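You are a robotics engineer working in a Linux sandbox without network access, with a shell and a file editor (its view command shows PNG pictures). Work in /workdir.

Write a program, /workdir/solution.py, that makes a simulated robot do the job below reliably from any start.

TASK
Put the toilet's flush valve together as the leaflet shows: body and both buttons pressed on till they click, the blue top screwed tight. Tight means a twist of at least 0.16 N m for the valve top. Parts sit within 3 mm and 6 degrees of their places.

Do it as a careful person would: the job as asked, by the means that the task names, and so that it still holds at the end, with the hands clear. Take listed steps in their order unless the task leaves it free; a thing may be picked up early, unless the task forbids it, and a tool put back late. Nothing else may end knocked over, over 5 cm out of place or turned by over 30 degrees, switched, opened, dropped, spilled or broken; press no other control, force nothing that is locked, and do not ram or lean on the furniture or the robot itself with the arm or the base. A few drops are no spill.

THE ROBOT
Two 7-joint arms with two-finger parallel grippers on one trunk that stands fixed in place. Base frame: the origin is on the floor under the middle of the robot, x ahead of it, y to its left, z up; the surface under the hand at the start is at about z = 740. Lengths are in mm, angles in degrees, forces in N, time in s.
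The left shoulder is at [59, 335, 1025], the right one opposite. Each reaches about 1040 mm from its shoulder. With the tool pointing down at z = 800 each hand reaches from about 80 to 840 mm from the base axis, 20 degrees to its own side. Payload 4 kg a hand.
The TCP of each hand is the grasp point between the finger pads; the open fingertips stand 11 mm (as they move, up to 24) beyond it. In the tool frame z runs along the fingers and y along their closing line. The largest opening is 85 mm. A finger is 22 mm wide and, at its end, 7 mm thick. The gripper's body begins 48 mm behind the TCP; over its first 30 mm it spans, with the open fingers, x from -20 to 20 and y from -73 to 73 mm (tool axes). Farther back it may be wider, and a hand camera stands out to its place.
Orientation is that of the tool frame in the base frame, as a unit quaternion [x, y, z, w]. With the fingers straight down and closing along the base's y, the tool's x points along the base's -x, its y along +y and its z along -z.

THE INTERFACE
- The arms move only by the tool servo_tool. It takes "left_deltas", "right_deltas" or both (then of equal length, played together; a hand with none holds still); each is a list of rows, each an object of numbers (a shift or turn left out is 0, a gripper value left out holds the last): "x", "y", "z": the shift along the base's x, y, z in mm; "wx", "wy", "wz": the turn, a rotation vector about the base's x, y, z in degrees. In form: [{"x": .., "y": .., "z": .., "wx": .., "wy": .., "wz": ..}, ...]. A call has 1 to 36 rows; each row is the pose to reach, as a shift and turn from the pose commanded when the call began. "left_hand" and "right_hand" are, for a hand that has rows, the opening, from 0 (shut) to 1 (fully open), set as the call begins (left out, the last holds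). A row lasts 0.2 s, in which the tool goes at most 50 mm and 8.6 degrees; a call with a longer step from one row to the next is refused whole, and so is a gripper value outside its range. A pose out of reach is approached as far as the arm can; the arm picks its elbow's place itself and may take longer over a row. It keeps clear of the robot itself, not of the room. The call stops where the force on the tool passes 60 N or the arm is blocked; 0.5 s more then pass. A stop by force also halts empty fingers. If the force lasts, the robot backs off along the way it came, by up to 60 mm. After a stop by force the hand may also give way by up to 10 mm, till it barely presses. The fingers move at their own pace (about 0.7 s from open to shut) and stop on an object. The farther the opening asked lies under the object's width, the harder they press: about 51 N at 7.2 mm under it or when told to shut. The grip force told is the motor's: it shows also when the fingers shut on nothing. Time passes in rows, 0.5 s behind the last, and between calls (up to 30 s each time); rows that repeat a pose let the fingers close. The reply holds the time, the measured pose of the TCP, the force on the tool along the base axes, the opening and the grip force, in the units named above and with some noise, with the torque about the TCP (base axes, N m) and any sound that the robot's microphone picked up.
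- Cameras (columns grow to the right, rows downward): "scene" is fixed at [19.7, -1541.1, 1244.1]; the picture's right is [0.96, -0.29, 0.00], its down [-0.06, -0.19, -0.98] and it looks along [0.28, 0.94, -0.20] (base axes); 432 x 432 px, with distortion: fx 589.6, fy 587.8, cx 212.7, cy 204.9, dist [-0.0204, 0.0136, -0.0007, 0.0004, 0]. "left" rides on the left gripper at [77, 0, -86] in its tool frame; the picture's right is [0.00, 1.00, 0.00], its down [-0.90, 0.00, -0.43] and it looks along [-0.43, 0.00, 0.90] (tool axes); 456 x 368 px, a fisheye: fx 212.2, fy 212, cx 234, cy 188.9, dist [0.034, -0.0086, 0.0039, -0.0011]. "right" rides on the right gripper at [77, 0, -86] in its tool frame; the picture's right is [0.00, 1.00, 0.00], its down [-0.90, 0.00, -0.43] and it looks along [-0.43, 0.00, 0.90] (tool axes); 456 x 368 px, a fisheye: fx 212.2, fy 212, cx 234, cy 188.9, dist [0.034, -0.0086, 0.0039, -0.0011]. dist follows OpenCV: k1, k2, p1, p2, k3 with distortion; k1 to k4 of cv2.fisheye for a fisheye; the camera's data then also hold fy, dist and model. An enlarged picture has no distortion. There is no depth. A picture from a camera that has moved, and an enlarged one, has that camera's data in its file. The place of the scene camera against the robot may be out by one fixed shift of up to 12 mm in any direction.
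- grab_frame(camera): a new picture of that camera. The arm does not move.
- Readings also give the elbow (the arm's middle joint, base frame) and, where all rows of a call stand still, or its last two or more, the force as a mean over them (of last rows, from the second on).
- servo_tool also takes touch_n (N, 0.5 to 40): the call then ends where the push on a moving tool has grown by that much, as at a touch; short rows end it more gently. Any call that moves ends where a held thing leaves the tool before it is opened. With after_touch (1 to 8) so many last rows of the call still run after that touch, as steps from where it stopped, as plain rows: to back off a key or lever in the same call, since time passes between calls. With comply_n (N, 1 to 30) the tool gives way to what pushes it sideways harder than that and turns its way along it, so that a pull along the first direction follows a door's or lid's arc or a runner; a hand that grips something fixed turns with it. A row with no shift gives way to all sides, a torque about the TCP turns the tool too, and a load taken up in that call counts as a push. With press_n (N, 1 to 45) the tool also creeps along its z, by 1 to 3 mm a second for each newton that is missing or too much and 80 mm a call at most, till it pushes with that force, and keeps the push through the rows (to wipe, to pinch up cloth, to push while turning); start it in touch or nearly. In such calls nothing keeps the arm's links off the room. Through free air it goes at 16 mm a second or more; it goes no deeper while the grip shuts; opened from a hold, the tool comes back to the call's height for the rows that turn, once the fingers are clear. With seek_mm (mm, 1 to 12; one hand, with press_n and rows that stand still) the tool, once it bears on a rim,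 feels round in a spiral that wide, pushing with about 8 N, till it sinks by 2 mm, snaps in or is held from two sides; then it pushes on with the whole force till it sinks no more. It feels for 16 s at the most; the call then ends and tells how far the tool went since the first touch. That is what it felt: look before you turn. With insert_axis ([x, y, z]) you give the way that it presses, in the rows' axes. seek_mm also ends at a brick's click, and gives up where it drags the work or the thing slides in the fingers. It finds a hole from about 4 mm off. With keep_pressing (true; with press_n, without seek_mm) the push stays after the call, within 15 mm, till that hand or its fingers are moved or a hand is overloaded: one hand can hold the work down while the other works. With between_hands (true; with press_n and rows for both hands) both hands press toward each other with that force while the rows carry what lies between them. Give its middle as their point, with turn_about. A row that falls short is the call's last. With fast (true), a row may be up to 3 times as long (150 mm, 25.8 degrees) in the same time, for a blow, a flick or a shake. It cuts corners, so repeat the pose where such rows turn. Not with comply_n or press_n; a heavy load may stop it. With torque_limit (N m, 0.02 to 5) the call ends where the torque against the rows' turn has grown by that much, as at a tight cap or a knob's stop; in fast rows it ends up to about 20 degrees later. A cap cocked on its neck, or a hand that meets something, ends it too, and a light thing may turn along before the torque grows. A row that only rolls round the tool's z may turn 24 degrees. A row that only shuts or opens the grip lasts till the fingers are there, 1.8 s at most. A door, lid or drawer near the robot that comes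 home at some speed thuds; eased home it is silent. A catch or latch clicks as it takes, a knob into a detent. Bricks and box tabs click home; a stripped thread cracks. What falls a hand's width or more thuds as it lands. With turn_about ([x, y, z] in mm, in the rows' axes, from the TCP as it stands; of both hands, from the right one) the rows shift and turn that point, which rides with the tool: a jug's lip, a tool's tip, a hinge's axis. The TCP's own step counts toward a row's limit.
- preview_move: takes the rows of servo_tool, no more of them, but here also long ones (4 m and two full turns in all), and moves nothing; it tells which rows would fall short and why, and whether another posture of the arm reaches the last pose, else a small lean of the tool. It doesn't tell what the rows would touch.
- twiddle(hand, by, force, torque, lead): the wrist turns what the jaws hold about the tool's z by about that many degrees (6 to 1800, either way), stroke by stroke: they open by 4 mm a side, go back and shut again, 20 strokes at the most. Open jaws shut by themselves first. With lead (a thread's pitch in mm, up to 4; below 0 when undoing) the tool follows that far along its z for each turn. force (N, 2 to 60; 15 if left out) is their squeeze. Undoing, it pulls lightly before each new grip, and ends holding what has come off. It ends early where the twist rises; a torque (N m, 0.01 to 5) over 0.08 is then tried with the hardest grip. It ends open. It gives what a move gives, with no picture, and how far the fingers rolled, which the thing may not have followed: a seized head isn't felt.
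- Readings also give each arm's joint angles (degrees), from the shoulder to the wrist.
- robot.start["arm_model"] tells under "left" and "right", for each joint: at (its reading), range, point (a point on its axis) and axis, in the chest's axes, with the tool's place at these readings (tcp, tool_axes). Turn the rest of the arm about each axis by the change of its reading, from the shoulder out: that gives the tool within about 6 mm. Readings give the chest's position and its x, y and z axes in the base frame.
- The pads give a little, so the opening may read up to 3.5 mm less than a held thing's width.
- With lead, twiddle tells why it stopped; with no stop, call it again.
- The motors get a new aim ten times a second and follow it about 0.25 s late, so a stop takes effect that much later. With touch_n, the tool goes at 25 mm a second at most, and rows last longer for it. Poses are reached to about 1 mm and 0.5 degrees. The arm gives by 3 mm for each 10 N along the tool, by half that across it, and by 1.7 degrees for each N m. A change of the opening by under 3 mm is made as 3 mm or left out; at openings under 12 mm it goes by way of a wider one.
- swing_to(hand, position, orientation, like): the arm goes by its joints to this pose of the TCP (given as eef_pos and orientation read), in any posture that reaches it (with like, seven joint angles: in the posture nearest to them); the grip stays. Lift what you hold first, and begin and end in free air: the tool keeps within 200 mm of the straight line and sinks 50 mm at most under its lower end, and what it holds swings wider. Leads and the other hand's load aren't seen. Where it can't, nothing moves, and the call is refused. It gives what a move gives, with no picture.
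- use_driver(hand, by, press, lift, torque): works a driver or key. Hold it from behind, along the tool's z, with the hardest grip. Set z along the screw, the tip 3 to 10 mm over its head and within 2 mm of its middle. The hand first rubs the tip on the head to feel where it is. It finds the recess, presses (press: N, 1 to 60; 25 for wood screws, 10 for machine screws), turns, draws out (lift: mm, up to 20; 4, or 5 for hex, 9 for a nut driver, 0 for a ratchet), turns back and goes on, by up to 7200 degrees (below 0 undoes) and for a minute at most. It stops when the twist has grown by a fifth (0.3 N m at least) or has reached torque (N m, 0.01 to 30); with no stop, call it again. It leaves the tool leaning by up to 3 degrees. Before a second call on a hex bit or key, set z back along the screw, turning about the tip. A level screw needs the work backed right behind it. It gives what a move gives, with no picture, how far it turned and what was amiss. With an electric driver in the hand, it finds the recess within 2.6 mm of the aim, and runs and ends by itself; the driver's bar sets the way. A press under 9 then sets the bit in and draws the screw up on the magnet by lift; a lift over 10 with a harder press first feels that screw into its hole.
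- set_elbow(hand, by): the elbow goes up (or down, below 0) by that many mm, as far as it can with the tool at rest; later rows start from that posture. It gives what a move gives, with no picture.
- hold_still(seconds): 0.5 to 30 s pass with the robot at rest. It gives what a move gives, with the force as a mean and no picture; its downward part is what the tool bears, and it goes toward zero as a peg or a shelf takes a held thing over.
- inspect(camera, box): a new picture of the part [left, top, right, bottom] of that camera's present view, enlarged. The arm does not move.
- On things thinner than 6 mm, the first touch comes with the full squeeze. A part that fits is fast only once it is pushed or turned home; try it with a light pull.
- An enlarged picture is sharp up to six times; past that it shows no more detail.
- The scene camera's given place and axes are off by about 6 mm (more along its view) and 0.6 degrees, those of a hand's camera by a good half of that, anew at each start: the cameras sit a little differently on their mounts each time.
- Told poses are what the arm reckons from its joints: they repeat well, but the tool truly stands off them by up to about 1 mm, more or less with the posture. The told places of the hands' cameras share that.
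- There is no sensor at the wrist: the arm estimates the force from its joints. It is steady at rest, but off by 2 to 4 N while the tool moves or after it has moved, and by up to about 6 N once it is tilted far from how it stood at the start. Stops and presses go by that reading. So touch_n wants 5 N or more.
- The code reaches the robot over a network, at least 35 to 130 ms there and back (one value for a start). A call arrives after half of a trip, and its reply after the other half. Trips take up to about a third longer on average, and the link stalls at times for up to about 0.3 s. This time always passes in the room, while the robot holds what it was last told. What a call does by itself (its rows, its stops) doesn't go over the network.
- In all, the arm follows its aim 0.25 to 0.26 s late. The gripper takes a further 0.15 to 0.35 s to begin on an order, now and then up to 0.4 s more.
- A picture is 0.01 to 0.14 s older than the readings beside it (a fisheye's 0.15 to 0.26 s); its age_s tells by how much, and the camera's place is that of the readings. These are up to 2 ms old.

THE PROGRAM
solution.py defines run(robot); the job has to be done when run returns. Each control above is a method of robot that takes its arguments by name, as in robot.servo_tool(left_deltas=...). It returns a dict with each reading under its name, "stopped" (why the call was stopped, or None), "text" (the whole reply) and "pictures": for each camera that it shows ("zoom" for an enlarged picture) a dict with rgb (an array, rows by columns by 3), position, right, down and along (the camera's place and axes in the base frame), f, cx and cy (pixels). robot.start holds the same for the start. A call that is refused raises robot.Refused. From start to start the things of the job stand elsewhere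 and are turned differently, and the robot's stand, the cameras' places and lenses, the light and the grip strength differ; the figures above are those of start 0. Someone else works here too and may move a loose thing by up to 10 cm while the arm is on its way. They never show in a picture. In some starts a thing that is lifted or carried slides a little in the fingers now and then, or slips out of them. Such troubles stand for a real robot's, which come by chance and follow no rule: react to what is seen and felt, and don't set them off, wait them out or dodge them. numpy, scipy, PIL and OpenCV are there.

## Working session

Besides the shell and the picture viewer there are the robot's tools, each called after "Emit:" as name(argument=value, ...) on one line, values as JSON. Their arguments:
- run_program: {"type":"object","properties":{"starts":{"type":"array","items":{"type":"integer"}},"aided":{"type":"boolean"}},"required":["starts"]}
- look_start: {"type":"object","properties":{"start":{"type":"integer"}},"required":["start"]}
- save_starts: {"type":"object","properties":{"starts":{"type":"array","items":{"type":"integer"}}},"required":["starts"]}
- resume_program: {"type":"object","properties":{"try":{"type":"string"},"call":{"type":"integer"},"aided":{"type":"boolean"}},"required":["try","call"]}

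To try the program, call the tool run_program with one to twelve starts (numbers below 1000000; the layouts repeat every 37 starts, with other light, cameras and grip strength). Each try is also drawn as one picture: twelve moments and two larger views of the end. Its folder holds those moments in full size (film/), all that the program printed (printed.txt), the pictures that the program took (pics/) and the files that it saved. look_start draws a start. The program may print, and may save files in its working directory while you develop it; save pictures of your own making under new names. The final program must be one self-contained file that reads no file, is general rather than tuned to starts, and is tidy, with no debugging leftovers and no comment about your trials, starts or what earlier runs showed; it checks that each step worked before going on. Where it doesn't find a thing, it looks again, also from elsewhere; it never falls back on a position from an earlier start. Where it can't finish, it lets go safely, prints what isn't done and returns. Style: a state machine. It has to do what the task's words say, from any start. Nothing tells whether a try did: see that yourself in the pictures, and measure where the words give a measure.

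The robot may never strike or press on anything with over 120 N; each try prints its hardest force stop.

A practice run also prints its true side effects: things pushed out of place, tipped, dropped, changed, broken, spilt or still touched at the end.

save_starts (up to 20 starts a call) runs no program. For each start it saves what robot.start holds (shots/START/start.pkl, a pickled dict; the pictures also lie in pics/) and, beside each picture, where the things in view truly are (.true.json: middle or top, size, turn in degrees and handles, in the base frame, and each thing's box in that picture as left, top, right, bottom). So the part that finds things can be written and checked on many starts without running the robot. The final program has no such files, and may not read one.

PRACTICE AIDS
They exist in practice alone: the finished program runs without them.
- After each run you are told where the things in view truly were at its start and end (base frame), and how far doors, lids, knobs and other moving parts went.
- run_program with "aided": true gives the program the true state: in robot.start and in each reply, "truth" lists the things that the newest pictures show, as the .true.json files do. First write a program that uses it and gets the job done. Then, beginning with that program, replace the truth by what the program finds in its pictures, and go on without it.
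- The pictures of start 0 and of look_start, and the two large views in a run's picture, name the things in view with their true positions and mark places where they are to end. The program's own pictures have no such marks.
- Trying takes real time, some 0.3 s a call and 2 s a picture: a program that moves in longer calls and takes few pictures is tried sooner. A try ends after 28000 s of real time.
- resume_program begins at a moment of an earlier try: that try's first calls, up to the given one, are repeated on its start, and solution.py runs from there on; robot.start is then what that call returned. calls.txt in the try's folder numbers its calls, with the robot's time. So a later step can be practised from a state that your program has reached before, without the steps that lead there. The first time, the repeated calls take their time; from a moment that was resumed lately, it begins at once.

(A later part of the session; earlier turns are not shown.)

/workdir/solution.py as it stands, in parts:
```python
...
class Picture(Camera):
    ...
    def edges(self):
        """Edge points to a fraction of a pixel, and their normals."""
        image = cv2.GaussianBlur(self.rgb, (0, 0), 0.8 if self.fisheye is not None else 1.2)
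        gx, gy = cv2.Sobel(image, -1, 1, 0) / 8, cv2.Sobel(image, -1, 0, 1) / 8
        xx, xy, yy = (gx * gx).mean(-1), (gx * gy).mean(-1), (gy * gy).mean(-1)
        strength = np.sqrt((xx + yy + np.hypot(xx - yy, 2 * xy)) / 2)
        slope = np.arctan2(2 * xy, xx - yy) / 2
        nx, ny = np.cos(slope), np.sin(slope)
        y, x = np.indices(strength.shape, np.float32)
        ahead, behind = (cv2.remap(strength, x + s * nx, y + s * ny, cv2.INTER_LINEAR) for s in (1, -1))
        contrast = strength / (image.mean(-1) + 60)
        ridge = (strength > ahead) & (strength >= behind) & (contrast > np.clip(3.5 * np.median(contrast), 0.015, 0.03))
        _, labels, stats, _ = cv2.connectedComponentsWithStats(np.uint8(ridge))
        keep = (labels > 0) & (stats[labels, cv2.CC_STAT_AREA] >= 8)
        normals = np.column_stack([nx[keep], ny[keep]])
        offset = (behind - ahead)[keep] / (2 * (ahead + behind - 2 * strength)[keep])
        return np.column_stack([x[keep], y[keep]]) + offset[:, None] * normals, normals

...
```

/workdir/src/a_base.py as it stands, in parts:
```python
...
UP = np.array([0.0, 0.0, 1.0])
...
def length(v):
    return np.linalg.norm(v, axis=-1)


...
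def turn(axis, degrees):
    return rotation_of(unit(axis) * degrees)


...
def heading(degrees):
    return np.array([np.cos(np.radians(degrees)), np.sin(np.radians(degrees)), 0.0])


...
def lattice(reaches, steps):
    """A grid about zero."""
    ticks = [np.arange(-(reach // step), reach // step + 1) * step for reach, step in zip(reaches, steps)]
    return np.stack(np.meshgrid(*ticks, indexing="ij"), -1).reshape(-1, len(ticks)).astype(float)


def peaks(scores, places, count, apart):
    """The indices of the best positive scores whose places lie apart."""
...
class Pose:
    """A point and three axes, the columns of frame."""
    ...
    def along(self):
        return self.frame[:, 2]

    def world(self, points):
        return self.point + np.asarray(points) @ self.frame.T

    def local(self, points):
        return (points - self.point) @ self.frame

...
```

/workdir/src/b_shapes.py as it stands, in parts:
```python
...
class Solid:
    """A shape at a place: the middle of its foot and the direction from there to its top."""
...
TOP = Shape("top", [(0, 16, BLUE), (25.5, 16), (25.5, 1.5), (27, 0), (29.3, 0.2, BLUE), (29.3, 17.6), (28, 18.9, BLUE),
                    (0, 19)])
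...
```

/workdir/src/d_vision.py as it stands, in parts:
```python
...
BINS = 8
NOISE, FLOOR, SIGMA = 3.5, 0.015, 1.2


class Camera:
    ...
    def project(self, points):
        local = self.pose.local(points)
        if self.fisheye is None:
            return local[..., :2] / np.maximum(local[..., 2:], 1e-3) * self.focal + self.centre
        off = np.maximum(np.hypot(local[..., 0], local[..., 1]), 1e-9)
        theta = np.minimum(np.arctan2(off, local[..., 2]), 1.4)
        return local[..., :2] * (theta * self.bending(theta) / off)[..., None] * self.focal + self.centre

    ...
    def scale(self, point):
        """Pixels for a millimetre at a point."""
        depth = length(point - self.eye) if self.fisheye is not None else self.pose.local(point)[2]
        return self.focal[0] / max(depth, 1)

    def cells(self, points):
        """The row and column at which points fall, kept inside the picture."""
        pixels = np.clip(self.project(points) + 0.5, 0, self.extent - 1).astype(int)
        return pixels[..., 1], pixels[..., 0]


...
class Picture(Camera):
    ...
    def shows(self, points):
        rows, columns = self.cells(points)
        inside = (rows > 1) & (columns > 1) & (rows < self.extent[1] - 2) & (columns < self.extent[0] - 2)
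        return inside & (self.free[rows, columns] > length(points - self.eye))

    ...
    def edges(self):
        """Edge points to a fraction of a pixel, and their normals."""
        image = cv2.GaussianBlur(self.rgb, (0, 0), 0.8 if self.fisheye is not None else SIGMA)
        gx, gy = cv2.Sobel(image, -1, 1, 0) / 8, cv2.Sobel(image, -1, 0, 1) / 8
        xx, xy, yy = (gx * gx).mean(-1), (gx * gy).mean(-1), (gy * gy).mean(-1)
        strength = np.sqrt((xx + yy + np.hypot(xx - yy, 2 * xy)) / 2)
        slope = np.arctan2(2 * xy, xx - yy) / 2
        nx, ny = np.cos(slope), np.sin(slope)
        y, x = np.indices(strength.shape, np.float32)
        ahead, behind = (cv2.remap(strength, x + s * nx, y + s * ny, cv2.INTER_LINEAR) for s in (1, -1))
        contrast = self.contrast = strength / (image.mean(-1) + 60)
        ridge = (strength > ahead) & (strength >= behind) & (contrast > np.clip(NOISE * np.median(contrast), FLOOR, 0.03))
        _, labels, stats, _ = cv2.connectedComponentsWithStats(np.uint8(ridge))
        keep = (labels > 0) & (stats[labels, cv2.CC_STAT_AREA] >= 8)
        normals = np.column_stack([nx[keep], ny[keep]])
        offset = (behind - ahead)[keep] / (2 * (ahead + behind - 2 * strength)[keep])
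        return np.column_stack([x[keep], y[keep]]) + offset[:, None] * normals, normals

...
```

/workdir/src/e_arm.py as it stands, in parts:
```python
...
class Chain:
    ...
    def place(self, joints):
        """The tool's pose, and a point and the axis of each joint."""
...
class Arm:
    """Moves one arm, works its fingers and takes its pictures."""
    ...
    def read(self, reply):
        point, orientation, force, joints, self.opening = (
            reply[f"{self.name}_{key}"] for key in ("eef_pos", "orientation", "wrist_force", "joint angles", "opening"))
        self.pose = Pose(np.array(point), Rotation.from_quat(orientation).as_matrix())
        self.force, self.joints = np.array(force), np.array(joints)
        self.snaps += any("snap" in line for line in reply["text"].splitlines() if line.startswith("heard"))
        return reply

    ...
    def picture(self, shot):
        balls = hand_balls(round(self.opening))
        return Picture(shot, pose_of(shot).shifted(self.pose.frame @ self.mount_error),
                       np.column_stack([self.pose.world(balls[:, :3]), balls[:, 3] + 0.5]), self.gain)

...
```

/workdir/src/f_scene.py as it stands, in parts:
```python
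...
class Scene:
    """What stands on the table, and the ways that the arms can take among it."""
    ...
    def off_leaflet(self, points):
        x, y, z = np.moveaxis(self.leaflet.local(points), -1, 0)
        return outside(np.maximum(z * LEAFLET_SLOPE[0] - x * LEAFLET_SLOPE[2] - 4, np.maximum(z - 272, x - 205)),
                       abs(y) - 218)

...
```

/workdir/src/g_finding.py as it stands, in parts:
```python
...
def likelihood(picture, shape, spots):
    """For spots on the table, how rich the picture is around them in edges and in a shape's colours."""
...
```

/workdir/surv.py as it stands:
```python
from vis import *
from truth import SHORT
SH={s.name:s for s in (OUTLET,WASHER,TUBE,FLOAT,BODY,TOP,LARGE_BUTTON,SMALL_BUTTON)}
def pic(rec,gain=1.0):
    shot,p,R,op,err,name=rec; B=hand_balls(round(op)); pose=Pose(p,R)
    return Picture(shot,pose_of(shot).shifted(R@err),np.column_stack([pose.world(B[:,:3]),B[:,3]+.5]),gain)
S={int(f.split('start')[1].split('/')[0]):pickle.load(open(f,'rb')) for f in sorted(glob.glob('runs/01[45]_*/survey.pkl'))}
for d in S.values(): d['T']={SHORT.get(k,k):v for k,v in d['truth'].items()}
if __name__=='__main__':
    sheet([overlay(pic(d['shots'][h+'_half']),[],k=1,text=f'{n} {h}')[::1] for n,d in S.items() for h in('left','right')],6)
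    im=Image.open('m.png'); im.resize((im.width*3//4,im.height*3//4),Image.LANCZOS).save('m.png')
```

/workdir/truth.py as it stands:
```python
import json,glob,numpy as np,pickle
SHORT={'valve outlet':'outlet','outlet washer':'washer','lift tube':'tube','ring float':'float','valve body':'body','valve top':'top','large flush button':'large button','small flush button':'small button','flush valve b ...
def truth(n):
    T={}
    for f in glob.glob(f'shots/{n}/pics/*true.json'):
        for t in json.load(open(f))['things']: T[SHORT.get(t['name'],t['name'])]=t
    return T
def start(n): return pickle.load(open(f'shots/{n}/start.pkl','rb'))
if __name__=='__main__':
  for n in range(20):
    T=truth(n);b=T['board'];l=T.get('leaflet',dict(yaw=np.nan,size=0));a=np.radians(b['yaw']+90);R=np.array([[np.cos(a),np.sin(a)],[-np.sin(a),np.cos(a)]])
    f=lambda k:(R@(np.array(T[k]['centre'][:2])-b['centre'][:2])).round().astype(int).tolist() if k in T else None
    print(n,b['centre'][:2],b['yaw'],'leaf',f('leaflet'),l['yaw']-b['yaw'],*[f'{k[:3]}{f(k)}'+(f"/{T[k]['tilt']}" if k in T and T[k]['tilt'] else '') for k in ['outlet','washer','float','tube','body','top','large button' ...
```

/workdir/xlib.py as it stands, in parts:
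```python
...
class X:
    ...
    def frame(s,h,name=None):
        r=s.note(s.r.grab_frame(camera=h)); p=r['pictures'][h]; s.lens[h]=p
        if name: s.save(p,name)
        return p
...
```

```bash
cd /workdir && cat t11.py t12.py t13.py two.sh; ls runs; cat xlib.py | head -80
```

```text
from vis import *
from truth import start
for n in range(20):
    class R: start=start(n)
    arms=[Arm(R,h) for h in('left','right')]
    P=[a.picture(a.lens) for a in arms]
    s1,board=find_plate(P,board_border(),Pose(np.array([550,0,BOARD_Z]),np.eye(3)),[300,300,64],np.array([18,18,4.]))
    s2,leaf=find_plate(P,drawing_borders(),Pose(board.world([220,-130,-8]),board.frame),[90,160,21],np.array([8,8,3.]))
    sc=Scene(arms,board,leaf); t0=time.time(); o=[n,round(s1,2),round(s2,2),[a.joints[6] for a in arms]]
    def go(a,path):
        e=sc.follow(a.stance,path); a.aim=a.pose=e.pose; a.joints=e.joints; o.append((len(path),e.pose.point.round().astype(int).tolist(),int(e.joints[6])))
    def park(a): go(a,sc.route(a.stance,Pose(np.array([330,450*a.side,1050.]),turn(UP,90*a.side)@DOWN))[0])
    try:
        park(arms[1])
        for a in arms:
            go(a,sc.vantage(a.stance,board.world([0,165*a.side,0]),340))
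            if a is arms[0]: park(a)
    except Exception as e: o.append(repr(e))
    print(*o,round(time.time()-t0,2))
from surv import *
import sys
def tsolid(t,sh): return np.array(t['centre'],float),t['tilt'],t['yaw']
ims=[]
for n,d in list(S.items())[int(sys.argv[1])::2]:
    class A: pass
    sc=Scene([],Pose(*d['board']),Pose(*d['leaf'])); o=[]
    for k,rec in d['shots'].items():
        name=SHORT.get(k.split('_',1)[1])
        if not name: continue
        sh=SH[name]; t=d['T'][name]; p=pic(rec); c=np.array(t['centre'],float); t0=time.time()
        spot=np.array([c[0]+3,c[1]-4,748.])
        lo=748 if sc.off_board(spot)<-12 else 740
        r=sh.size*.5+6
        s=fit(p,resting_poses(sh,spot),(r,r,8),at_rest(lo,756 if sh is WASHER else 748,abs(sc.off_board(spot))<sh.size+10 or sc.off_leaflet(spot)<60),tries=8)
        e=s.middle-c-(-5*s.axis if sh is TOP else 0)
        o.append(f"{name[:3]} {s.score:.2f} {e.round().astype(int).tolist()} {s.tilt:.0f}/{t['tilt']} {time.time()-t0:.0f}s".replace(', ',','))
        bad=s.score<.45 or abs(s.tilt-t['tilt'])>3 or length(e)>5
        if not bad: o.pop()
        else: o[-1]+=f" med {np.median(p.contrast):.4f}"
        if bad: ims.append(overlay(p,[s],k=1,text=f'{n} {name} {s.score:.2f} {s.tilt:.0f}/{t["tilt"]}'))
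    print(n,' | '.join(o))
pickle.dump(ims,open(f'/tmp/ims{sys.argv[1]}.pkl','wb'))
import vis
from surv import *
ims=[]
for vis.NOISE,vis.FLOOR,vis.SIGMA in((3.5,.015,1.2),(3,.008,1.2),(3,.008,1.6)):
  for n,k in((41,'left_small flush button'),(41,'right_small flush button'),(44,'right_small flush button')):
    p=pic(S[n]['shots'][k]); t=S[n]['T']['small button']; c=np.array(t['centre'],float); a=heading(t['yaw']-90); s0=Solid(SMALL_BUTTON,c-8.6*a,a)
    pr=at_rest(740,748,True)
    s=fit(p,[s0],(3,3,2),pr); g=fit(p,resting_poses(SMALL_BUTTON,c*LEVEL+[3,-4,744]),(12,12,4),pr,tries=8)
    print(n,round(s.score,2),(s.middle-c).round(1),round(angle(s.axis,a)),'| search',round(g.score,2),(g.middle-c).round(1),round(angle(g.axis,a)))
    im=overlay(p,[s],k=3)[::-1,::-1]; u=(p.project(s.middle)*3).astype(int); ims.append(im[max(u[1]-190,0):u[1]+190,u[0]-240:u[0]+240][::-1,::-1])
sheet(ims[:6],3)
#!/bin/bash
# two.sh script cols scale : runs script with 0 and 1 in parallel, sheets their images
export OMP_NUM_THREADS=1 OPENBLAS_NUM_THREADS=1
python3 $1 0 > /tmp/o0 2>&1 & python3 $1 1 > /tmp/o1 2>&1; wait; cat /tmp/o0 /tmp/o1
python3 - <<P
from vis import *
ims=pickle.load(open('/tmp/ims0.pkl','rb'))+pickle.load(open('/tmp/ims1.pkl','rb'))
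if ims: sheet([cv2.resize(i,None,fx=${3:-.7},fy=${3:-.7},interpolation=cv2.INTER_AREA) for i in ims[:24]],${2:-6})
print(len(ims))
P
002_start0
003_start0
004_start0
005_start0
006_start0
007_start0
008_start0
009_start0
010_start0
011_start0
012_start0
012_start37
012_start74
014_start41
015_start42
015_start44
015_start46
015_start49
015_start50
015_start52
015_start53
015_start55
import numpy as np, time
from PIL import Image
from scipy.spatial.transform import Rotation as Rot
def unit(v): v=np.asarray(v,float); return v/np.linalg.norm(v)
def Rz(a): return Rot.from_euler('z',a,degrees=True).as_matrix()
def Ry(a): return Rot.from_euler('y',a,degrees=True).as_matrix()
def Rx(a): return Rot.from_euler('x',a,degrees=True).as_matrix()
DOWN=np.diag([-1.,1,-1])
CAMP=np.array([77.,0,-86])
def tool(yaw=0,pitch=0,roll=0):
    return Rz(yaw)@Ry(-pitch)@DOWN@Rz(roll)
def project(p,X):
    X=np.atleast_2d(np.asarray(X,float))-p['position']
    c=np.stack([X@p['right'],X@p['down'],X@p['along']],-1)
    if p.get('model')=='fisheye':
        r=np.hypot(c[:,0],c[:,1]); th=np.arctan2(r,c[:,2]); k=p['dist']
        d=th*(1+k[0]*th**2+k[1]*th**4+k[2]*th**6+k[3]*th**8)/np.maximum(r,1e-9)
        return np.stack([p['f']*c[:,0]*d+p['cx'],p['fy']*c[:,1]*d+p['cy']],-1)
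    return np.stack([p['f']*c[:,0]/c[:,2]+p['cx'],p['f']*c[:,1]/c[:,2]+p['cy']],-1)
class X:
    def __init__(s,robot):
        s.r=robot; s.last=dict(robot.start); s.truth={}; s.note(robot.start); s.lens={k:v for k,v in robot.start['pictures'].items()}
    def note(s,r):
        s.last.update(r)
        for t in r.get('truth',[]) or []: s.truth[t['name']]=t
        return r
    def pose(s,h): return np.array(s.last[h+'_eef_pos']),Rot.from_quat(s.last[h+'_orientation']).as_matrix()
    def move(s,h,pos=None,R=None,op=None,step=45,astep=8,hold=1,**kw):
        for _ in range(3):
            p0,R0=s.pose(h)
            p=p0 if pos is None else np.asarray(pos,float); Rr=R0 if R is None else R
            w=Rot.from_matrix(Rr@R0.T).as_rotvec(degrees=True); d=p-p0
            n=int(max(1,np.ceil(np.linalg.norm(d)/step),np.ceil(np.linalg.norm(w)/astep)))
            m=min(n,36-hold)
            fr=[(i+1)/n for i in range(m)]; fr+= [fr[-1]]*hold
            rows=[dict(x=d[0]*f,y=d[1]*f,z=d[2]*f,wx=w[0]*f,wy=w[1]*f,wz=w[2]*f) for f in fr]
            a={h+'_deltas':rows}; a.update(kw)
            if op is not None: a[h+'_hand']=float(np.clip(op/85,0,1))
            r=s.note(s.r.servo_tool(**a))
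            if m==n or r['stopped']: break
        p1,R1=s.pose(h)
        print(h,'move err',np.round(p1-p,1),round(np.degrees(Rot.from_matrix(R1@Rr.T).magnitude()),1),'F',r[h+'_wrist_force'],'open',r[h+'_opening'],r[h+'_grasp_force'],'stop',r['stopped'],'pics',list(r.get('pictures',{})), 't',r['time_s'])
        return r
    def grip(s,h,op):
        return s.move(h,op=op,hold=5)
    def frame(s,h,name=None):
        r=s.note(s.r.grab_frame(camera=h)); p=r['pictures'][h]; s.lens[h]=p
        if name: s.save(p,name)
        return p
    def save(s,p,name):
        import pickle
        Image.fromarray(p['rgb']).save(name+'.png'); pickle.dump(p,open(name+'.pkl','wb'))
    def cam(s,h):
        p=dict(s.lens[h])
        if h!='scene':
            t,R=s.pose(h); p['position']=t+R@CAMP; p['right']=R@[0,1,0]; p['down']=R@unit([-.9028,0,-.4301]); p['along']=R@unit([-.4301,0,.9028])
        return p
    def zoom(s,h,c,rad,name=None):
        p=s.cam(h); u=project(p,c)[0]; d=np.linalg.norm(np.asarray(c)-p['position']); r=p['f']*rad/d
        H,W=p['rgb'].shape[:2]
        box=[max(0,u[0]-r),max(0,u[1]-r),min(W,u[0]+r),min(H,u[1]+r)]
        z=s.note(s.r.inspect(camera=h,box=[int(round(b)) for b in box]))['pictures']['zoom']
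        if name: s.save(z,name)
        return z
    def view(s,h,c,dist,yaw,pitch):
        "camera axis through c; pitch = tool's lean forward"
        R=tool(yaw,pitch); al=R@unit([-.4301,0,.9028])
        return s.move(h,np.asarray(c)-al*dist-R@CAMP,R)
def ext(w): return 11+57.15*(np.sqrt(1-((w/2-5.3)/57.15)**2)-0.759)
def ext(w): return 10.6+57.15*(np.sqrt(1-((w/2-5.3)/57.15)**2)-0.759)
def show(r,h):
    print('   ->',{k:r.get(k) for k in ('time_s',h+'_eef_pos',h+'_wrist_force',h+'_ft_torque',h+'_opening',h+'_grasp_force',h+'_joint angles')})
    print('      ',[l for l in r['text'].split('\n') if not l.startswith(('left_','right_','chest','time_s'))])
def tell(x,h,*names):
    x.frame(h)
    for n in names: print('   TRUTH',x.truth[n])
```

```bash
cd /workdir && tail -n +1 e6.py e7.py e8.py e9.py | cut -c1-260; python3 truth.py | cut -c1-260
```

```text
==> e6.py <==
def run(robot):
    x=X(robot); h='left'
    x.frame('left'); x.note(robot.hold_still(seconds=.5))
    e=ext(58)+3
    def st():
        x.zoom(h,[441,35,820],70); t=x.truth
        print('      TRUTH',[(t[n]['centre'],t[n]['yaw'],t[n]['tilt']) for n in ('valve top','valve body','valve outlet')])
    def s2(r): print(r['time_s'],r['left_eef_pos'],'yaw',round(Rot.from_matrix(x.pose(h)[1]@DOWN).as_euler('zyx',degrees=True)[0],1),r['left_wrist_force'],r['left_ft_torque'],r['left_opening'],[l[:150] for l in r['text'].split('\n') if not l.startswith(('left'
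    for k in range(7):
        x.grip(h,70)
        r=x.note(robot.servo_tool(left_deltas=[dict(wz=20*i) for i in range(1,13)])); s2(r)
        x.grip(h,0)
        r=x.note(robot.servo_tool(left_deltas=[{}]*4,press_n=25)); s2(r)
        r=x.note(robot.servo_tool(left_deltas=[dict(wz=-10*i) for i in range(1,25)],press_n=25,torque_limit=0.15)); s2(r); st()
        if r['stopped']: break
    r=x.note(robot.hold_still(seconds=1)); s2(r)
    for k in range(14):
        r=x.note(robot.servo_tool(left_deltas=[dict(wz=-4)]*5,press_n=35)); s2(r)
        if k%2: st()

==> e7.py <==
def run(robot):
    x=X(robot); h='left'
    x.frame('left'); x.frame('right'); x.note(robot.hold_still(seconds=.5))
    e=ext(58)+4
    def st():
        x.zoom(h,[441,35,820],70); t=x.truth
        print('      TRUTH',[(t[n]['centre'],t[n]['yaw'],t[n]['tilt']) for n in ('valve top','valve body','valve outlet')])
    def s2(r): print(r['time_s'],r['left_eef_pos'],'yaw',round(Rot.from_matrix(x.pose(h)[1]@DOWN).as_euler('zyx',degrees=True)[0],1),r['left_wrist_force'],r['left_ft_torque'],r['right_ft_torque'],r['left_opening'],[l[:350] for l in r['text'].split('\n') if not
    x.note(robot.servo_tool(left_deltas=[dict(z=3)]*2)); x.grip(h,72)
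    x.move(h,[442,35,1000],tool(90,0)); x.move(h,[442,35,1000],tool(170,0))
    R=tool(-110,-86); g=np.array([442,34.5,818])-R[:,2]*8
    x.move('right',g-R[:,2]*200+[0,0,200],tool(-110,0))
    r=x.move('right',g-R[:,2]*200+[0,0,200],R); show(r,'right')
    x.zoom('right',[442,35,1070],130,'hand_side')
    r=x.move('right',g-R[:,2]*100,R); show(r,'right'); x.zoom('right',[442,35,820],100,'hold_view')
    r=x.move('right',g,R); r=x.grip('right',0); show(r,'right')
    x.zoom(h,[442,0,850],130,'hold_top'); x.frame('scene'); x.zoom('scene',[442,0,900],200,'hold_scene')
    x.move(h,[442,34.5,866.8+e],tool(170,0)); st()
    r=x.note(robot.twiddle(hand=h,by=900,lead=3,torque=0.2,force=20)); s2(r); st()
    for tq in (0.2,0.3,0.45,0.6,0.9,1.3):
        r=x.note(robot.twiddle(hand=h,by=200,lead=3,torque=tq,force=20)); print(tq); s2(r); st()

==> e8.py <==
def run(robot):
    x=X(robot); h='right'
    x.frame('left'); x.frame('right'); x.note(robot.hold_still(seconds=.5))
    def at(c,z): return np.array([c[0],c[1],z])
    x.move('left',[442,35,1000]); x.move('left',[400,400,1050],tool(120,0))
    t,R=x.pose(h); x.grip(h,85); x.move(h,t-R[:,2]*80,R); x.move(h,t-R[:,2]*80+[0,0,150],R)
    r=x.move(h,[442,35,980],tool(-110,0)); show(r,h)
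    x.zoom(h,[442,35,870],50,'stems'); x.frame(h)
    top=x.truth['valve top']; print(top); C=np.array(top['centre']); ya=top['yaw']
    R=tool(ya-180,0)
    for n,k,w,off in (('small flush button','sb',18,16),('large flush button','lb',26,-12)):
        c=np.array(x.truth[n]['centre']) if n in x.truth else np.array([497,-179,756.]); e=ext(w)+5
        S=C+Rz(ya)@[off,0,0]
        x.move(h,at(c,950),R,op=w+20); x.move(h,at(c,748+e),R); x.grip(h,0)
        x.move(h,at(c,900+e),R); x.move(h,at(S,896+e),R); x.zoom(h,at(S,890),40,k+'_h')
        r=x.move(h,at(S,870+e),R,step=1,touch_n=5); show(r,h); print('bottom z',r[h+'_eef_pos'][2]-e)
        x.zoom(h,at(S,890),40,k+'_t')
        x.grip(h,w+10); x.move(h,at(S,960),R,op=0); x.zoom(h,at(C,885),45,k+'_r'); tell(x,h,n)
        e=ext(0)+17
        r=x.move(h,at(S,892+e),R); r=x.move(h,at(S,870+e),R,step=1,touch_n=5); show(r,h); print('bottom z',r[h+'_eef_pos'][2]-e)
        for f in (10,20,30,40,45):
            r=x.note(robot.servo_tool(right_deltas=[{}]*5,press_n=f)); show(r,h); print('bottom z',r[h+'_eef_pos'][2]-e)
            if 'heard' in r['text']: break
        x.move(h,at(S,990),R,op=60); x.zoom(h,at(C,885),45,k+'_p'); tell(x,h,n,'valve top')

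==> e9.py <==
import pickle
def run(robot):
    x=X(robot); log=[]
    def mv(h,pos,R,**k):
        q0=x.last[h+'_joint angles']; p0,R0=x.pose(h); t0=x.last['time_s']
        w=Rot.from_matrix(R@R0.T).as_rotvec(degrees=True); d=np.array(pos)-p0
        t=time.time(); pv=robot.preview_move(**{h+'_deltas':[dict(x=d[0],y=d[1],z=d[2],wx=w[0],wy=w[1],wz=w[2])]})['text']; t=time.time()-t
        t1=time.time(); r=x.move(h,pos,R,**k)
        print('     ',pv[:150],round(t,2),round(time.time()-t1,1),round(r['time_s']-t0,1),r[h+'_joint angles'])
        log.append((h,q0,p0,R0,np.array(pos,float),R,r[h+'_joint angles'],x.pose(h),r[h+'_elbow']))
    mv('left',[330,450,1050],tool(120,0))
    h='right'
    for pos,R in [([450,-100,1050],tool(-120,0)),([550,100,1000],tool(-200,0)),([300,-350,900],tool(-150,0)),([450,-200,920],tool(-150,-45)),([450,-200,920],Ry(40)@tool(-150,0)),([450,-200,920],Ry(-60)@tool(-150,0)),([450,-100,950],Rx(80)@tool(-90,0)),([400,-1
        mv(h,pos,R)
    r=x.note(robot.set_elbow(hand=h,by=200)); print(r['time_s'],r[h+'_joint angles'],r[h+'_elbow'])
    mv(h,[480,-250,1000],tool(-200,0))
    for k in range(3):
        p=np.array([480,-250,1000.])+np.random.randn(3)*[20,20,20]
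        x.move(h,p,tool(-200,0),hold=0)
        print(np.round(np.array(x.note(robot.hold_still(seconds=.5))[h+'_eef_pos'])-p,1))
        for i in range(3): x.move(h,p,tool(-200,0),hold=0)
    mv(h,[330,-450,1050],tool(-120,0))
    h='left'
    for pos,R in [([450,100,1050],tool(200,0)),([550,-100,1000],tool(130,0)),([450,100,930],Rx(-85)@tool(90,0)),([450,200,920],Ry(-45)@tool(180,0)),([400,200,920],Rx(45)@tool(180,0)),([330,450,1050],tool(120,0))]:
        mv(h,pos,R)
    r=x.move(h,[500,200,1050],tool(220,0),step=120,astep=20,fast=True)
    r=x.move(h,[500,200,1050],tool(70,0),astep=23)
    pickle.dump((log,robot.start['arm_model'],robot.start['chest position']),open('log.pkl','wb'))
0 [450.0, 55.0] -87.0 leaf [315, -176] 1.0 out[-10, -20] was[-71, 120] flo[-41, 215] tub[104, 0] bod[48, 134]/90 top[-124, 7] lar[35, -235] sma[123, -212] []
1 [560.0, -98.0] -92.0 leaf [324, -142] 10.0 out[-24, -61] was[-70, 120] flo[-41, 215] tub[-133, -12] bod[128, 96]/90 top[13, -267] lar[140, -110] sma[-12, 128] []
2 [549.0, -89.0] -93.0 leaf None nan out[4, 19] was[-69, 121] flo[-39, 215] tub[64, -92] bod[-15, -198]/90 top[-121, 6] lar[-122, 97] sma[93, 56] []
3 [509.0, 57.0] -90.0 leaf None nan out[7, -31] was[-70, 121] flo[-39, 215] tub[109, -5] bod[103, -159]/90 top[-53, -169] lar[-168, -162] sma[-73, -8] []
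4 [456.0, 116.0] -91.0 leaf [332, -148] 9.0 out[-16, 19] was[-69, 120] flo[-39, 215] tub[100, 113] bod[125, -55]/90 top[87, -231] lar[-154, -236]/32 sma[-158, 13]/90 []
5 [513.0, -59.0] -93.0 leaf [308, -156] 6.0 out[-17, 16] was[-70, 119] flo[-41, 214] tub[86, 61] bod[115, -225]/90 top[-150, -124]/16 lar[-123, -248] sma[57, -92] []
6 [520.0, 104.0] -93.0 leaf [316, -109] 0.0 out[-6, 29] was[-70, 119] flo[-41, 214] tub[130, -77] bod[-2, -109]/90 top[-127, -11] lar[-109, -214] sma[-129, -117] []
7 [555.0, 45.0] -90.0 leaf [323, -135] 0.0 out[37, 28] was[-70, 120] flo[-40, 215] tub[-133, -59] bod[103, -172]/90 top[-19, -255] lar[-2, 137] sma[-160, -233]/90 []
8 [506.0, -67.0] -91.0 leaf [333, -98] -3.0 out[3, 35] was[-71, 119] flo[-42, 214] tub[86, -10] bod[102, -97]/90 top[61, -217] lar[-52, -67] sma[-133, -172] []
9 [555.0, -5.0] -90.0 leaf None nan out[38, -61] was[-70, 120] flo[-40, 215] tub[16, 79] bod[-80, 0]/90 top[-13, -152] lar[-171, -60] sma[-103, -321] ['filter housing']
10 [505.0, 106.0] -92.0 leaf None nan out[25, 0] was[-69, 121] flo[-39, 216] tub[-98, 28] bod[-83, -149]/90 top[-25, -294]/12 lar[-44, -2] sma[23, -81] []
11 [508.0, -4.0] -86.0 leaf [288, -209] 0.0 out[-3, 8] was[-70, 119] flo[-40, 214] tub[119, 73] bod[-109, -265]/90 top[74, -90] lar[-144, -74] sma[11, 80] []
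12 [396.0, 28.0] -87.0 leaf [282, -132] -4.0 out[32, 21] was[-70, 121] flo[-39, 215] tub[184, -79]/48 bod[69, -252]/90 top[-124, -244] lar[-58, -21] sma[-5, 133] []
13 [511.0, -59.0] -91.0 leaf None nan out[-2, -12] was[-69, 121] flo[-39, 215] tub[-136, -49] bod[32, -162]/90 top[129, 62] lar[-155, 43]/23 sma[110, -192] []
14 [468.0, -34.0] -89.0 leaf [278, -166] 4.0 out[-40, -29] was[-71, 119] flo[-41, 215] tub[96, -8] bod[1, -236]/90 top[55, 62] lar[-137, -107] sma[37, 128] []
15 [468.0, -27.0] -91.0 leaf [284, -102] 0.0 out[-18, -5] was[-70, 121] flo[-39, 215] tub[-178, 1] bod[96, 108]/90 top[-113, -206] lar[91, -68] sma[-101, 55] []
16 [671.0, 22.0] -43.0 leaf None nan out[-3, 37] was[-69, 120] flo[-39, 215] tub[-96, -21] bod[126, 44]/90 top[-5, -305]/9 lar[-127, -81] sma[107, -83] []
17 [399.0, -58.0] -88.0 leaf [313, -136] -3.0 out[35, 20] was[-69, 120] flo[-39, 215] tub[-136, -110] bod[122, -165]/90 top[-10, -301]/10 lar[124, 11] sma[92, -66] []
18 [657.0, 44.0] -135.0 leaf [346, -161] -11.0 out[38, -14] was[-71, 120] flo[-40, 216] tub[141, 69] bod[-117, -94]/90 top[34, -216] lar[123, -209] sma[-78, 8] []
19 [451.0, 35.0] -86.0 leaf None nan out[-34, -24] was[-70, 120] flo[-39, 215] tub[127, 26] bod[101, 126]/90 top[-153, -64]/14 lar[-139, 56] sma[-31, -217] []
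```

View /workdir/start0/pics/000_scene.png

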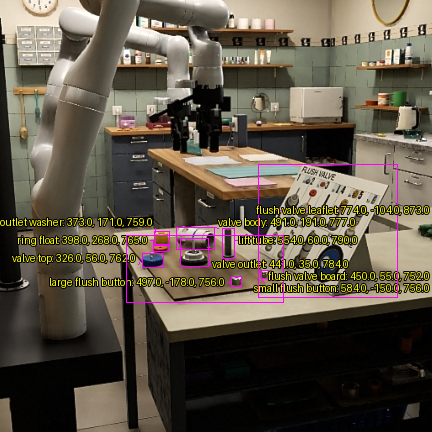

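```bash
cd /workdir && python3 surv.py
```

```text
(no output)
```

View /workdir/m.png

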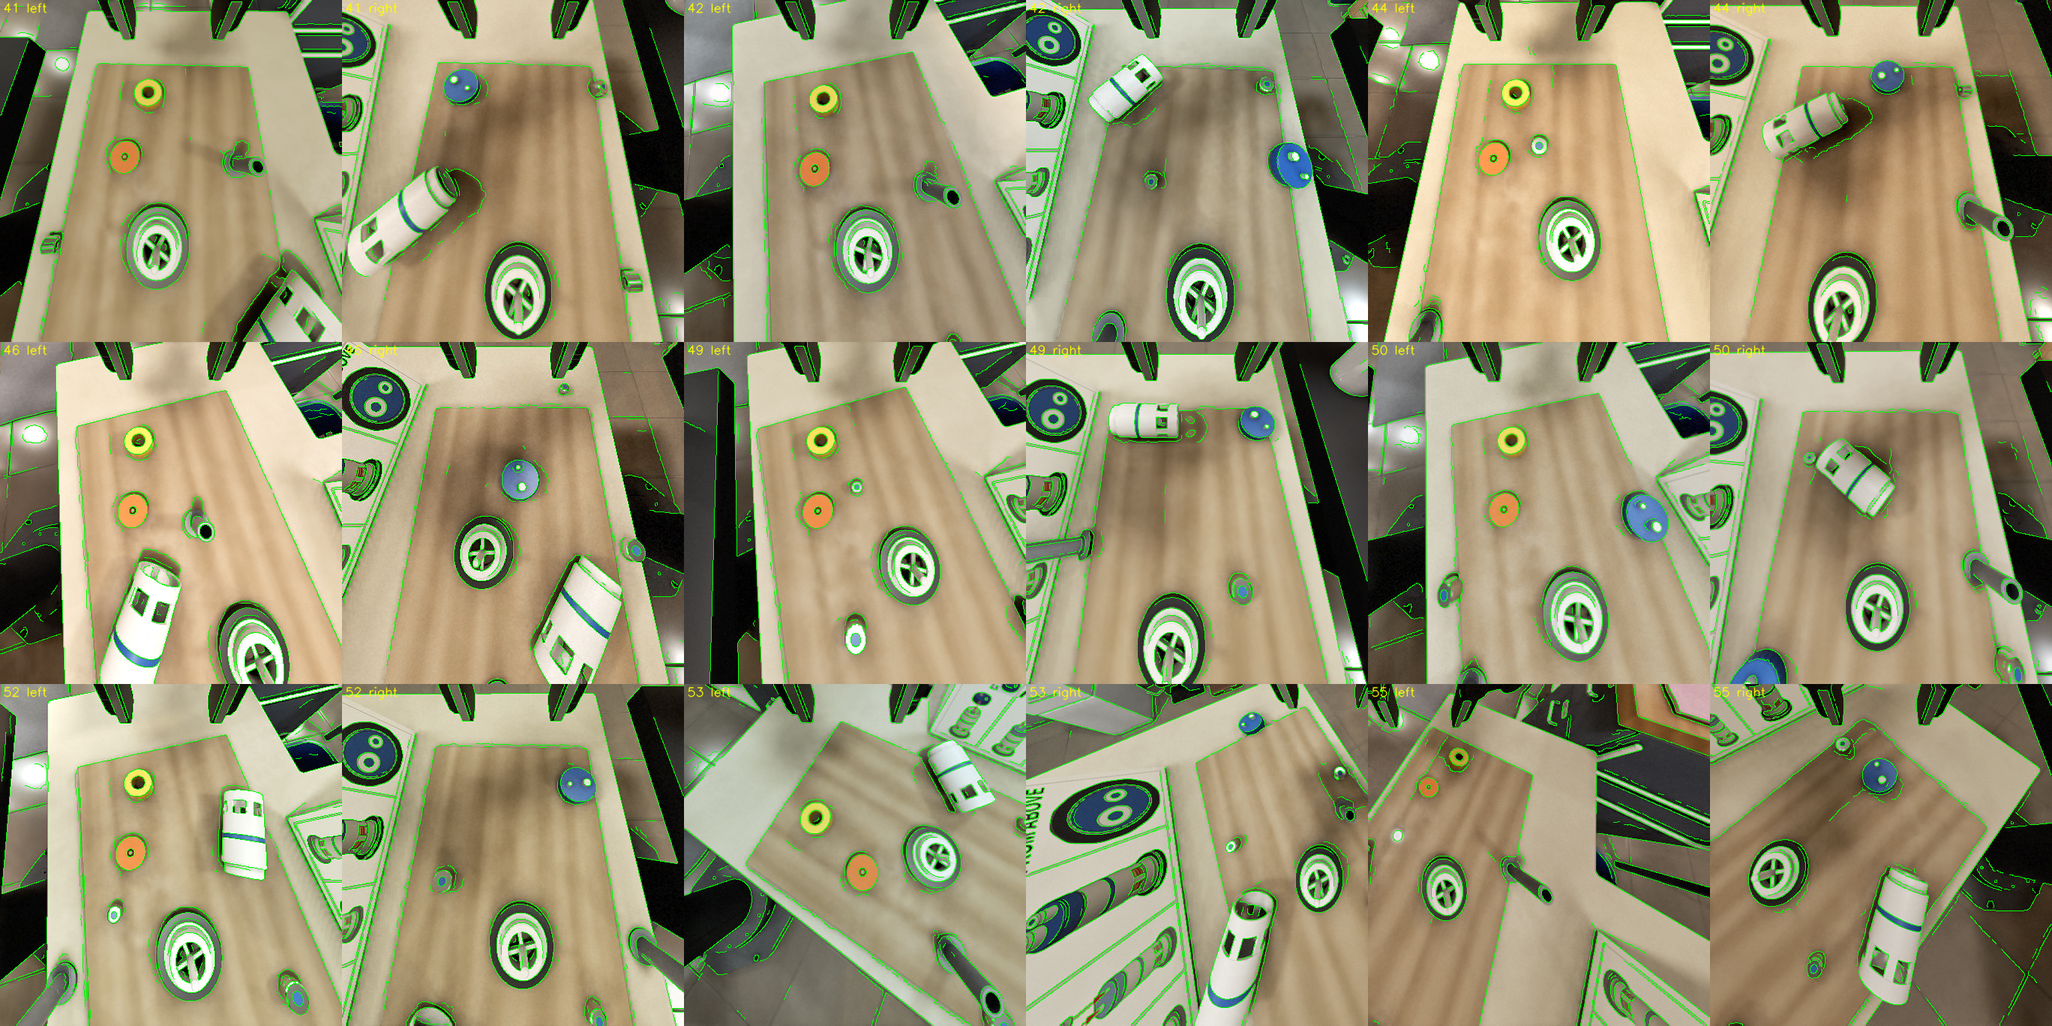

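```bash
cd /workdir && sed -i 's/^NOISE, FLOOR, SIGMA = 3.5, 0.015, 1.2\n//' src/d_vision.py && python3 - <<'E'
import re
s=open('src/d_vision.py').read()
s=s.replace("NOISE, FLOOR, SIGMA = 3.5, 0.015, 1.2\n","").replace("else SIGMA)","else 1.2)")
s=s.replace("contrast = self.contrast = strength","contrast = strength")
s=s.replace("(contrast > np.clip(NOISE * np.median(contrast), FLOOR, 0.03))","(contrast > np.clip(3.5 * np.median(contrast), 0.015, 0.03))")
open('src/d_vision.py','w').write(s)
E
cat > t14.py <<'E'
from surv import *
def tsolid(name,t):
    sh=SH[name]; c=np.array(t['centre'],float); yaw=t['yaw']-(90 if 'button' in name else 0)
    a=turn(heading(yaw+90),t['tilt'])@UP if t['tilt']>40 else UP
    return Solid(sh,c-a*(14.5 if sh is TOP else sh.height/2),a)
def covered(picture,solids,margin):
    m=np.zeros(picture.extent[::-1],np.uint8)
    for s in solids:
        h=cv2.convexHull(np.int32(picture.project(s.skin))); cv2.fillConvexPoly(m,h,1); cv2.polylines(m,[h],True,1,margin)
    return m
if __name__=='__main__':
  for n,d in S.items():
    sc=Scene([],Pose(*d['board']),Pose(*d['leaf'])); T={k:tsolid(k,d['T'][k]) for k in SH if k in d['T']}
    o=[]
    for h,side in(('left',1),('right',-1)):
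        p=pic(d['shots'][h+'_half']); t0=time.time()
        wood=p.rgb[p.cells(sc.board.world(lattice([120,250,0],[10,10,1]))[p.shows(sc.board.world(lattice([120,250,0],[10,10,1])))])]
        g=np.array([165,135,100])/np.median(wood,0); g/=g.prod()**(1/3)
        p=pic(d['shots'][h+'_half'],g)
        found=[]
        for name in ['outlet','body','top','float','washer','tube','large button','small button']:
            sh=SH[name]; spots=sc.board.world(lattice([200,350,0],[4,4,1]))+UP*min(sh.height/2,20)
            L=likelihood(p,sh,spots)*(covered(p,found,12)[p.cells(spots)]==0)*(sc.off_leaflet(spots)>5)*(sc.board.local(spots)[:,0]>-190)
            pk=peaks(L,spots,6,2*sh.size); s=T.get(name)
            if s is None: continue
            if p.shows(s.skin).mean()>.7:
                e=[length(p.project(spots[i])-p.project(s.middle))/p.scale(s.middle) for i in pk]; r=int(np.argmin(e))
                o.append(f"{name[:3]}#{r} {e[r]:.0f} {L[pk[r]]:.2f}/{L[pk[1 if r==0 else 0]]:.2f}")
            found.append(s)
        o.append(f'||{g.round(2)}\n  ')
    print(n,*o)
E
python3 t14.py
```

```text
41 out#0 12 1.12/1.02 flo#0 5 1.20/0.30 was#0 10 1.16/0.31 tub#0 12 1.05/1.03 sma#1 4 0.19/0.44 ||[0.98 0.97 1.05]
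   out#0 16 1.08/1.03 bod#1 21 0.70/1.02 top#0 12 1.19/0.40 lar#0 4 0.74/0.34 sma#1 260 0.25/0.29 ||[0.95 0.99 1.05]
  
42 out#0 13 1.16/1.14 flo#0 4 1.20/0.20 was#0 9 1.17/0.38 tub#0 7 1.18/1.08 ||[1.04 1.   0.97]
   out#0 14 1.13/1.05 bod#2 36 0.67/1.00 top#0 3 1.19/0.50 lar#0 9 1.03/0.86 sma#0 2 0.99/0.51 ||[1.08 1.   0.93]
  
44 out#0 12 1.05/0.99 flo#0 4 1.20/0.43 was#0 12 1.18/0.30 lar#0 4 0.57/0.20 ||[0.94 0.99 1.08]
   out#1 18 1.07/1.19 bod#2 8 0.67/0.97 top#0 5 1.18/0.37 tub#0 6 1.19/0.85 sma#1 105 0.26/0.27 ||[0.92 1.   1.09]
  
46 bod#0 55 0.84/0.57 flo#0 9 1.20/0.66 was#0 15 1.16/0.43 tub#3 19 0.78/1.07 ||[0.98 1.   1.02]
   out#1 3 1.12/1.13 bod#2 34 0.74/0.99 top#0 18 1.20/0.53 lar#0 11 1.00/0.77 sma#0 3 0.81/0.40 ||[0.98 0.99 1.03]
  
49 out#0 10 1.13/0.90 flo#0 14 1.20/0.48 was#0 13 1.17/0.43 lar#1 4 0.51/0.54 sma#0 1 0.64/0.17 ||[1.01 0.99 1.  ]
   bod#2 38 0.65/1.00 top#0 15 1.16/0.60 tub#0 20 1.16/0.93 lar#0 2 0.95/0.45 ||[1.02 0.99 1.  ]
  
50 out#1 9 1.07/1.17 top#0 10 1.20/0.55 flo#0 2 1.20/0.24 was#0 12 1.16/0.37 lar#0 4 0.90/0.39 ||[1.04 0.99 0.97]
   out#1 32 1.09/1.18 bod#3 28 0.68/1.14 tub#0 62 1.17/0.81 lar#0 8 0.85/0.64 sma#0 3 0.77/0.44 ||[1.03 0.99 0.98]
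  
52 out#1 10 1.07/1.12 bod#1 25 0.73/0.75 flo#0 10 1.20/0.36 was#0 16 1.16/0.43 lar#0 10 0.99/0.43 sma#0 2 0.49/0.21 ||[1.03 0.97 1.  ]
   out#0 29 1.13/1.03 top#0 16 1.15/0.51 lar#0 2 0.94/0.73 sma#0 4 0.82/0.41 ||[0.99 0.97 1.03]
  
53 out#1 10 1.11/1.13 bod#0 54 0.69/0.58 flo#0 10 1.20/0.22 was#0 12 1.16/0.44 tub#1 18 0.97/1.16 ||[1.09 0.97 0.94]
   out#0 19 1.16/1.07 top#0 4 1.15/0.39 tub#1 19 0.95/0.97 lar#0 2 0.80/0.55 sma#0 2 0.62/0.23 ||[1.02 0.98 1.  ]
  
55 out#0 18 1.18/1.09 flo#0 8 1.19/0.30 was#0 6 1.10/0.23 tub#0 14 1.10/0.99 sma#0 5 0.15/0.14 ||[0.96 0.99 1.05]
   out#1 16 1.15/1.17 bod#1 31 0.71/0.97 top#0 10 1.17/0.51 lar#0 3 0.91/0.86 sma#0 3 1.02/0.57 ||[0.95 1.   1.06]
  
```

```bash
cd /workdir && grep -h "commanded pose" runs/0*/printed.txt | sed 's/.*stop //' | cut -c1-330 | sort | uniq -c | sort -rn | head -4; grep -n "move err" runs/011_start0/printed.txt | cut -c1-75 | sed -n 14,34p; grep -h -i "rolled\|twist" runs/007_start0/printed.txt | cut -c1-520 | head -4; python3 - <<'E'
from vis import *
from truth import start
class R: start=start(0)
for h in('left','right'):
    a=Arm(R,h); print(R.start['arm_model'][h]['range'])
    s=a.side
    for j7 in (66,-66,294,114):
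        q=np.array([-38*s,24,-57*s,97,21*s,71,j7]); t,p,_=a.chain.place(q); print(h,j7,t.point.round(),t.frame[:,0].round(2),t.along.round(2),p[3].round())
E
```

```text
      1 stopped in row 9 (right hand): the force on the tool changed by as much as was asked; the commanded pose now lies on the row's line, as far along as the tool got pics [] t 8.1
      1 stopped in row 9 (right hand): the force on the tool changed by as much as was asked; the commanded pose now lies on the row's line, as far along as the tool got pics [] t 18.7
      1 stopped in row 7 (left hand): the force on the tool changed by as much as was asked; the commanded pose now lies on the row's line, as far along as the tool got pics [] t 77.5
      1 stopped in row 3 (left hand): the arm was blocked; the commanded pose is now the measured one pics [] t 126.5
28:right move err [0.6 0.5 0.4] 0.2 F [0.3, 0.8, -0.2] open 85.2 0.0 stop N
30:right move err [-0.4 -0.2 -0.7] 0.4 F [-1.4, 0.1, -0.1] open 85.2 0.1 st
32:right move err [-0.4 -0.5  0. ] 0.3 F [-0.6, 0.7, -0.8] open 85.2 0.0 st
33:right move err [1.  0.2 0. ] 0.5 F [-0.1, 0.2, -0.7] open 85.2 0.1 stop 
34:right move err [0.3 0.4 0. ] 0.2 F [-0.4, -0.6, 0.7] open 85.2 0.1 stop 
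35:right move err [-0.6  0.2 -0.5] 0.1 F [-0.1, 1.7, 1.0] open 85.2 0.0 sto
37:right move err [-0.4  0.2 -0.4] 0.2 F [-0.4, 0.7, 0.7] open 85.2 0.1 sto
38:right move err [ 0.6 -0.3  0.6] 0.3 F [0.8, 0.9, 0.5] open 85.2 0.1 stop
39:right move err [ 0.2 -0.1 -0.3] 0.2 F [0.7, 0.7, 0.1] open 85.2 0.0 stop
40:right move err [-0.7 -0.4  0.7] 0.3 F [0.7, -0.4, 0.5] open 85.2 0.0 sto
42:right move err [-0.2  0.3 -0.4] 0.3 F [0.5, 0.1, 0.0] open 85.2 0.1 stop
43:right move err [0.6 0.1 0.5] 0.3 F [0.0, -0.4, 0.9] open 85.2 0.1 stop N
44:right move err [-0.3  0.2  0.3] 0.3 F [0.2, 0.3, 1.0] open 85.2 0.1 stop
45:right move err [ 8.6 11.3 -1.9] 4.5 F [-1.4, 0.2, -0.1] open 85.2 0.0 st
47:left move err [ 0.1 -0.1  0. ] 0.5 F [0.1, -1.5, -1.5] open 85.2 0.1 sto
49:left move err [-0.5  0.4 -0.3] 0.3 F [-0.4, -2.3, -0.2] open 85.2 0.1 st
51:left move err [0.4 0.8 0.6] 0.3 F [1.8, -4.3, 0.2] open 85.2 0.0 stop No
53:left move err [  1.8 -57.5   5.8] 56.0 F [0.1, -4.2, -1.0] open 85.2 0.0
55:left move err [ 52.9 -56.6   6.1] 107.4 F [0.4, -3.6, 0.1] open 85.2 0.0
57:left move err [ 0.  -0.7  0.8] 0.3 F [0.2, -2.2, -0.8] open 85.2 0.0 sto
59:left move err [-0.3 -0.3 -0.8] 0.4 F [-1.1, -1.5, 0.0] open 85.2 0.0 sto
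[[-175.0, 175.0], [-126.0, 126.0], [-175.0, 175.0], [2.0, 145.0], [-175.0, 175.0], [-117.0, 117.0], [-175.0, 175.0]]
left 66 [ 453.  313. 1000.] [ 0. -1.  0.] [-0.01 -0.   -1.  ] [ 186.  439. 1411.]
left -66 [ 453.  313. 1000.] [ 0.74  0.67 -0.01] [-0.01 -0.   -1.  ] [ 186.  439. 1411.]
left 294 [ 453.  313. 1000.] [ 0.74  0.67 -0.01] [-0.01 -0.   -1.  ] [ 186.  439. 1411.]
left 114 [ 453.  313. 1000.] [-0.74 -0.67  0.01] [-0.01 -0.   -1.  ] [ 186.  439. 1411.]
[[-175.0, 175.0], [-126.0, 126.0], [-175.0, 175.0], [2.0, 145.0], [-175.0, 175.0], [-117.0, 117.0], [-175.0, 175.0]]
right 66 [ 475. -342.  991.] [ 0.74  0.67 -0.01] [-0.01 -0.   -1.  ] [ 204. -228. 1407.]
right -66 [ 475. -342.  991.] [ 0. -1.  0.] [-0.01 -0.   -1.  ] [ 204. -228. 1407.]
right 294 [ 475. -342.  991.] [ 0. -1.  0.] [-0.01 -0.   -1.  ] [ 204. -228. 1407.]
right 114 [ 475. -342.  991.] [-0.  1. -0.] [-0.01 -0.   -1.  ] [ 204. -228. 1407.]
```

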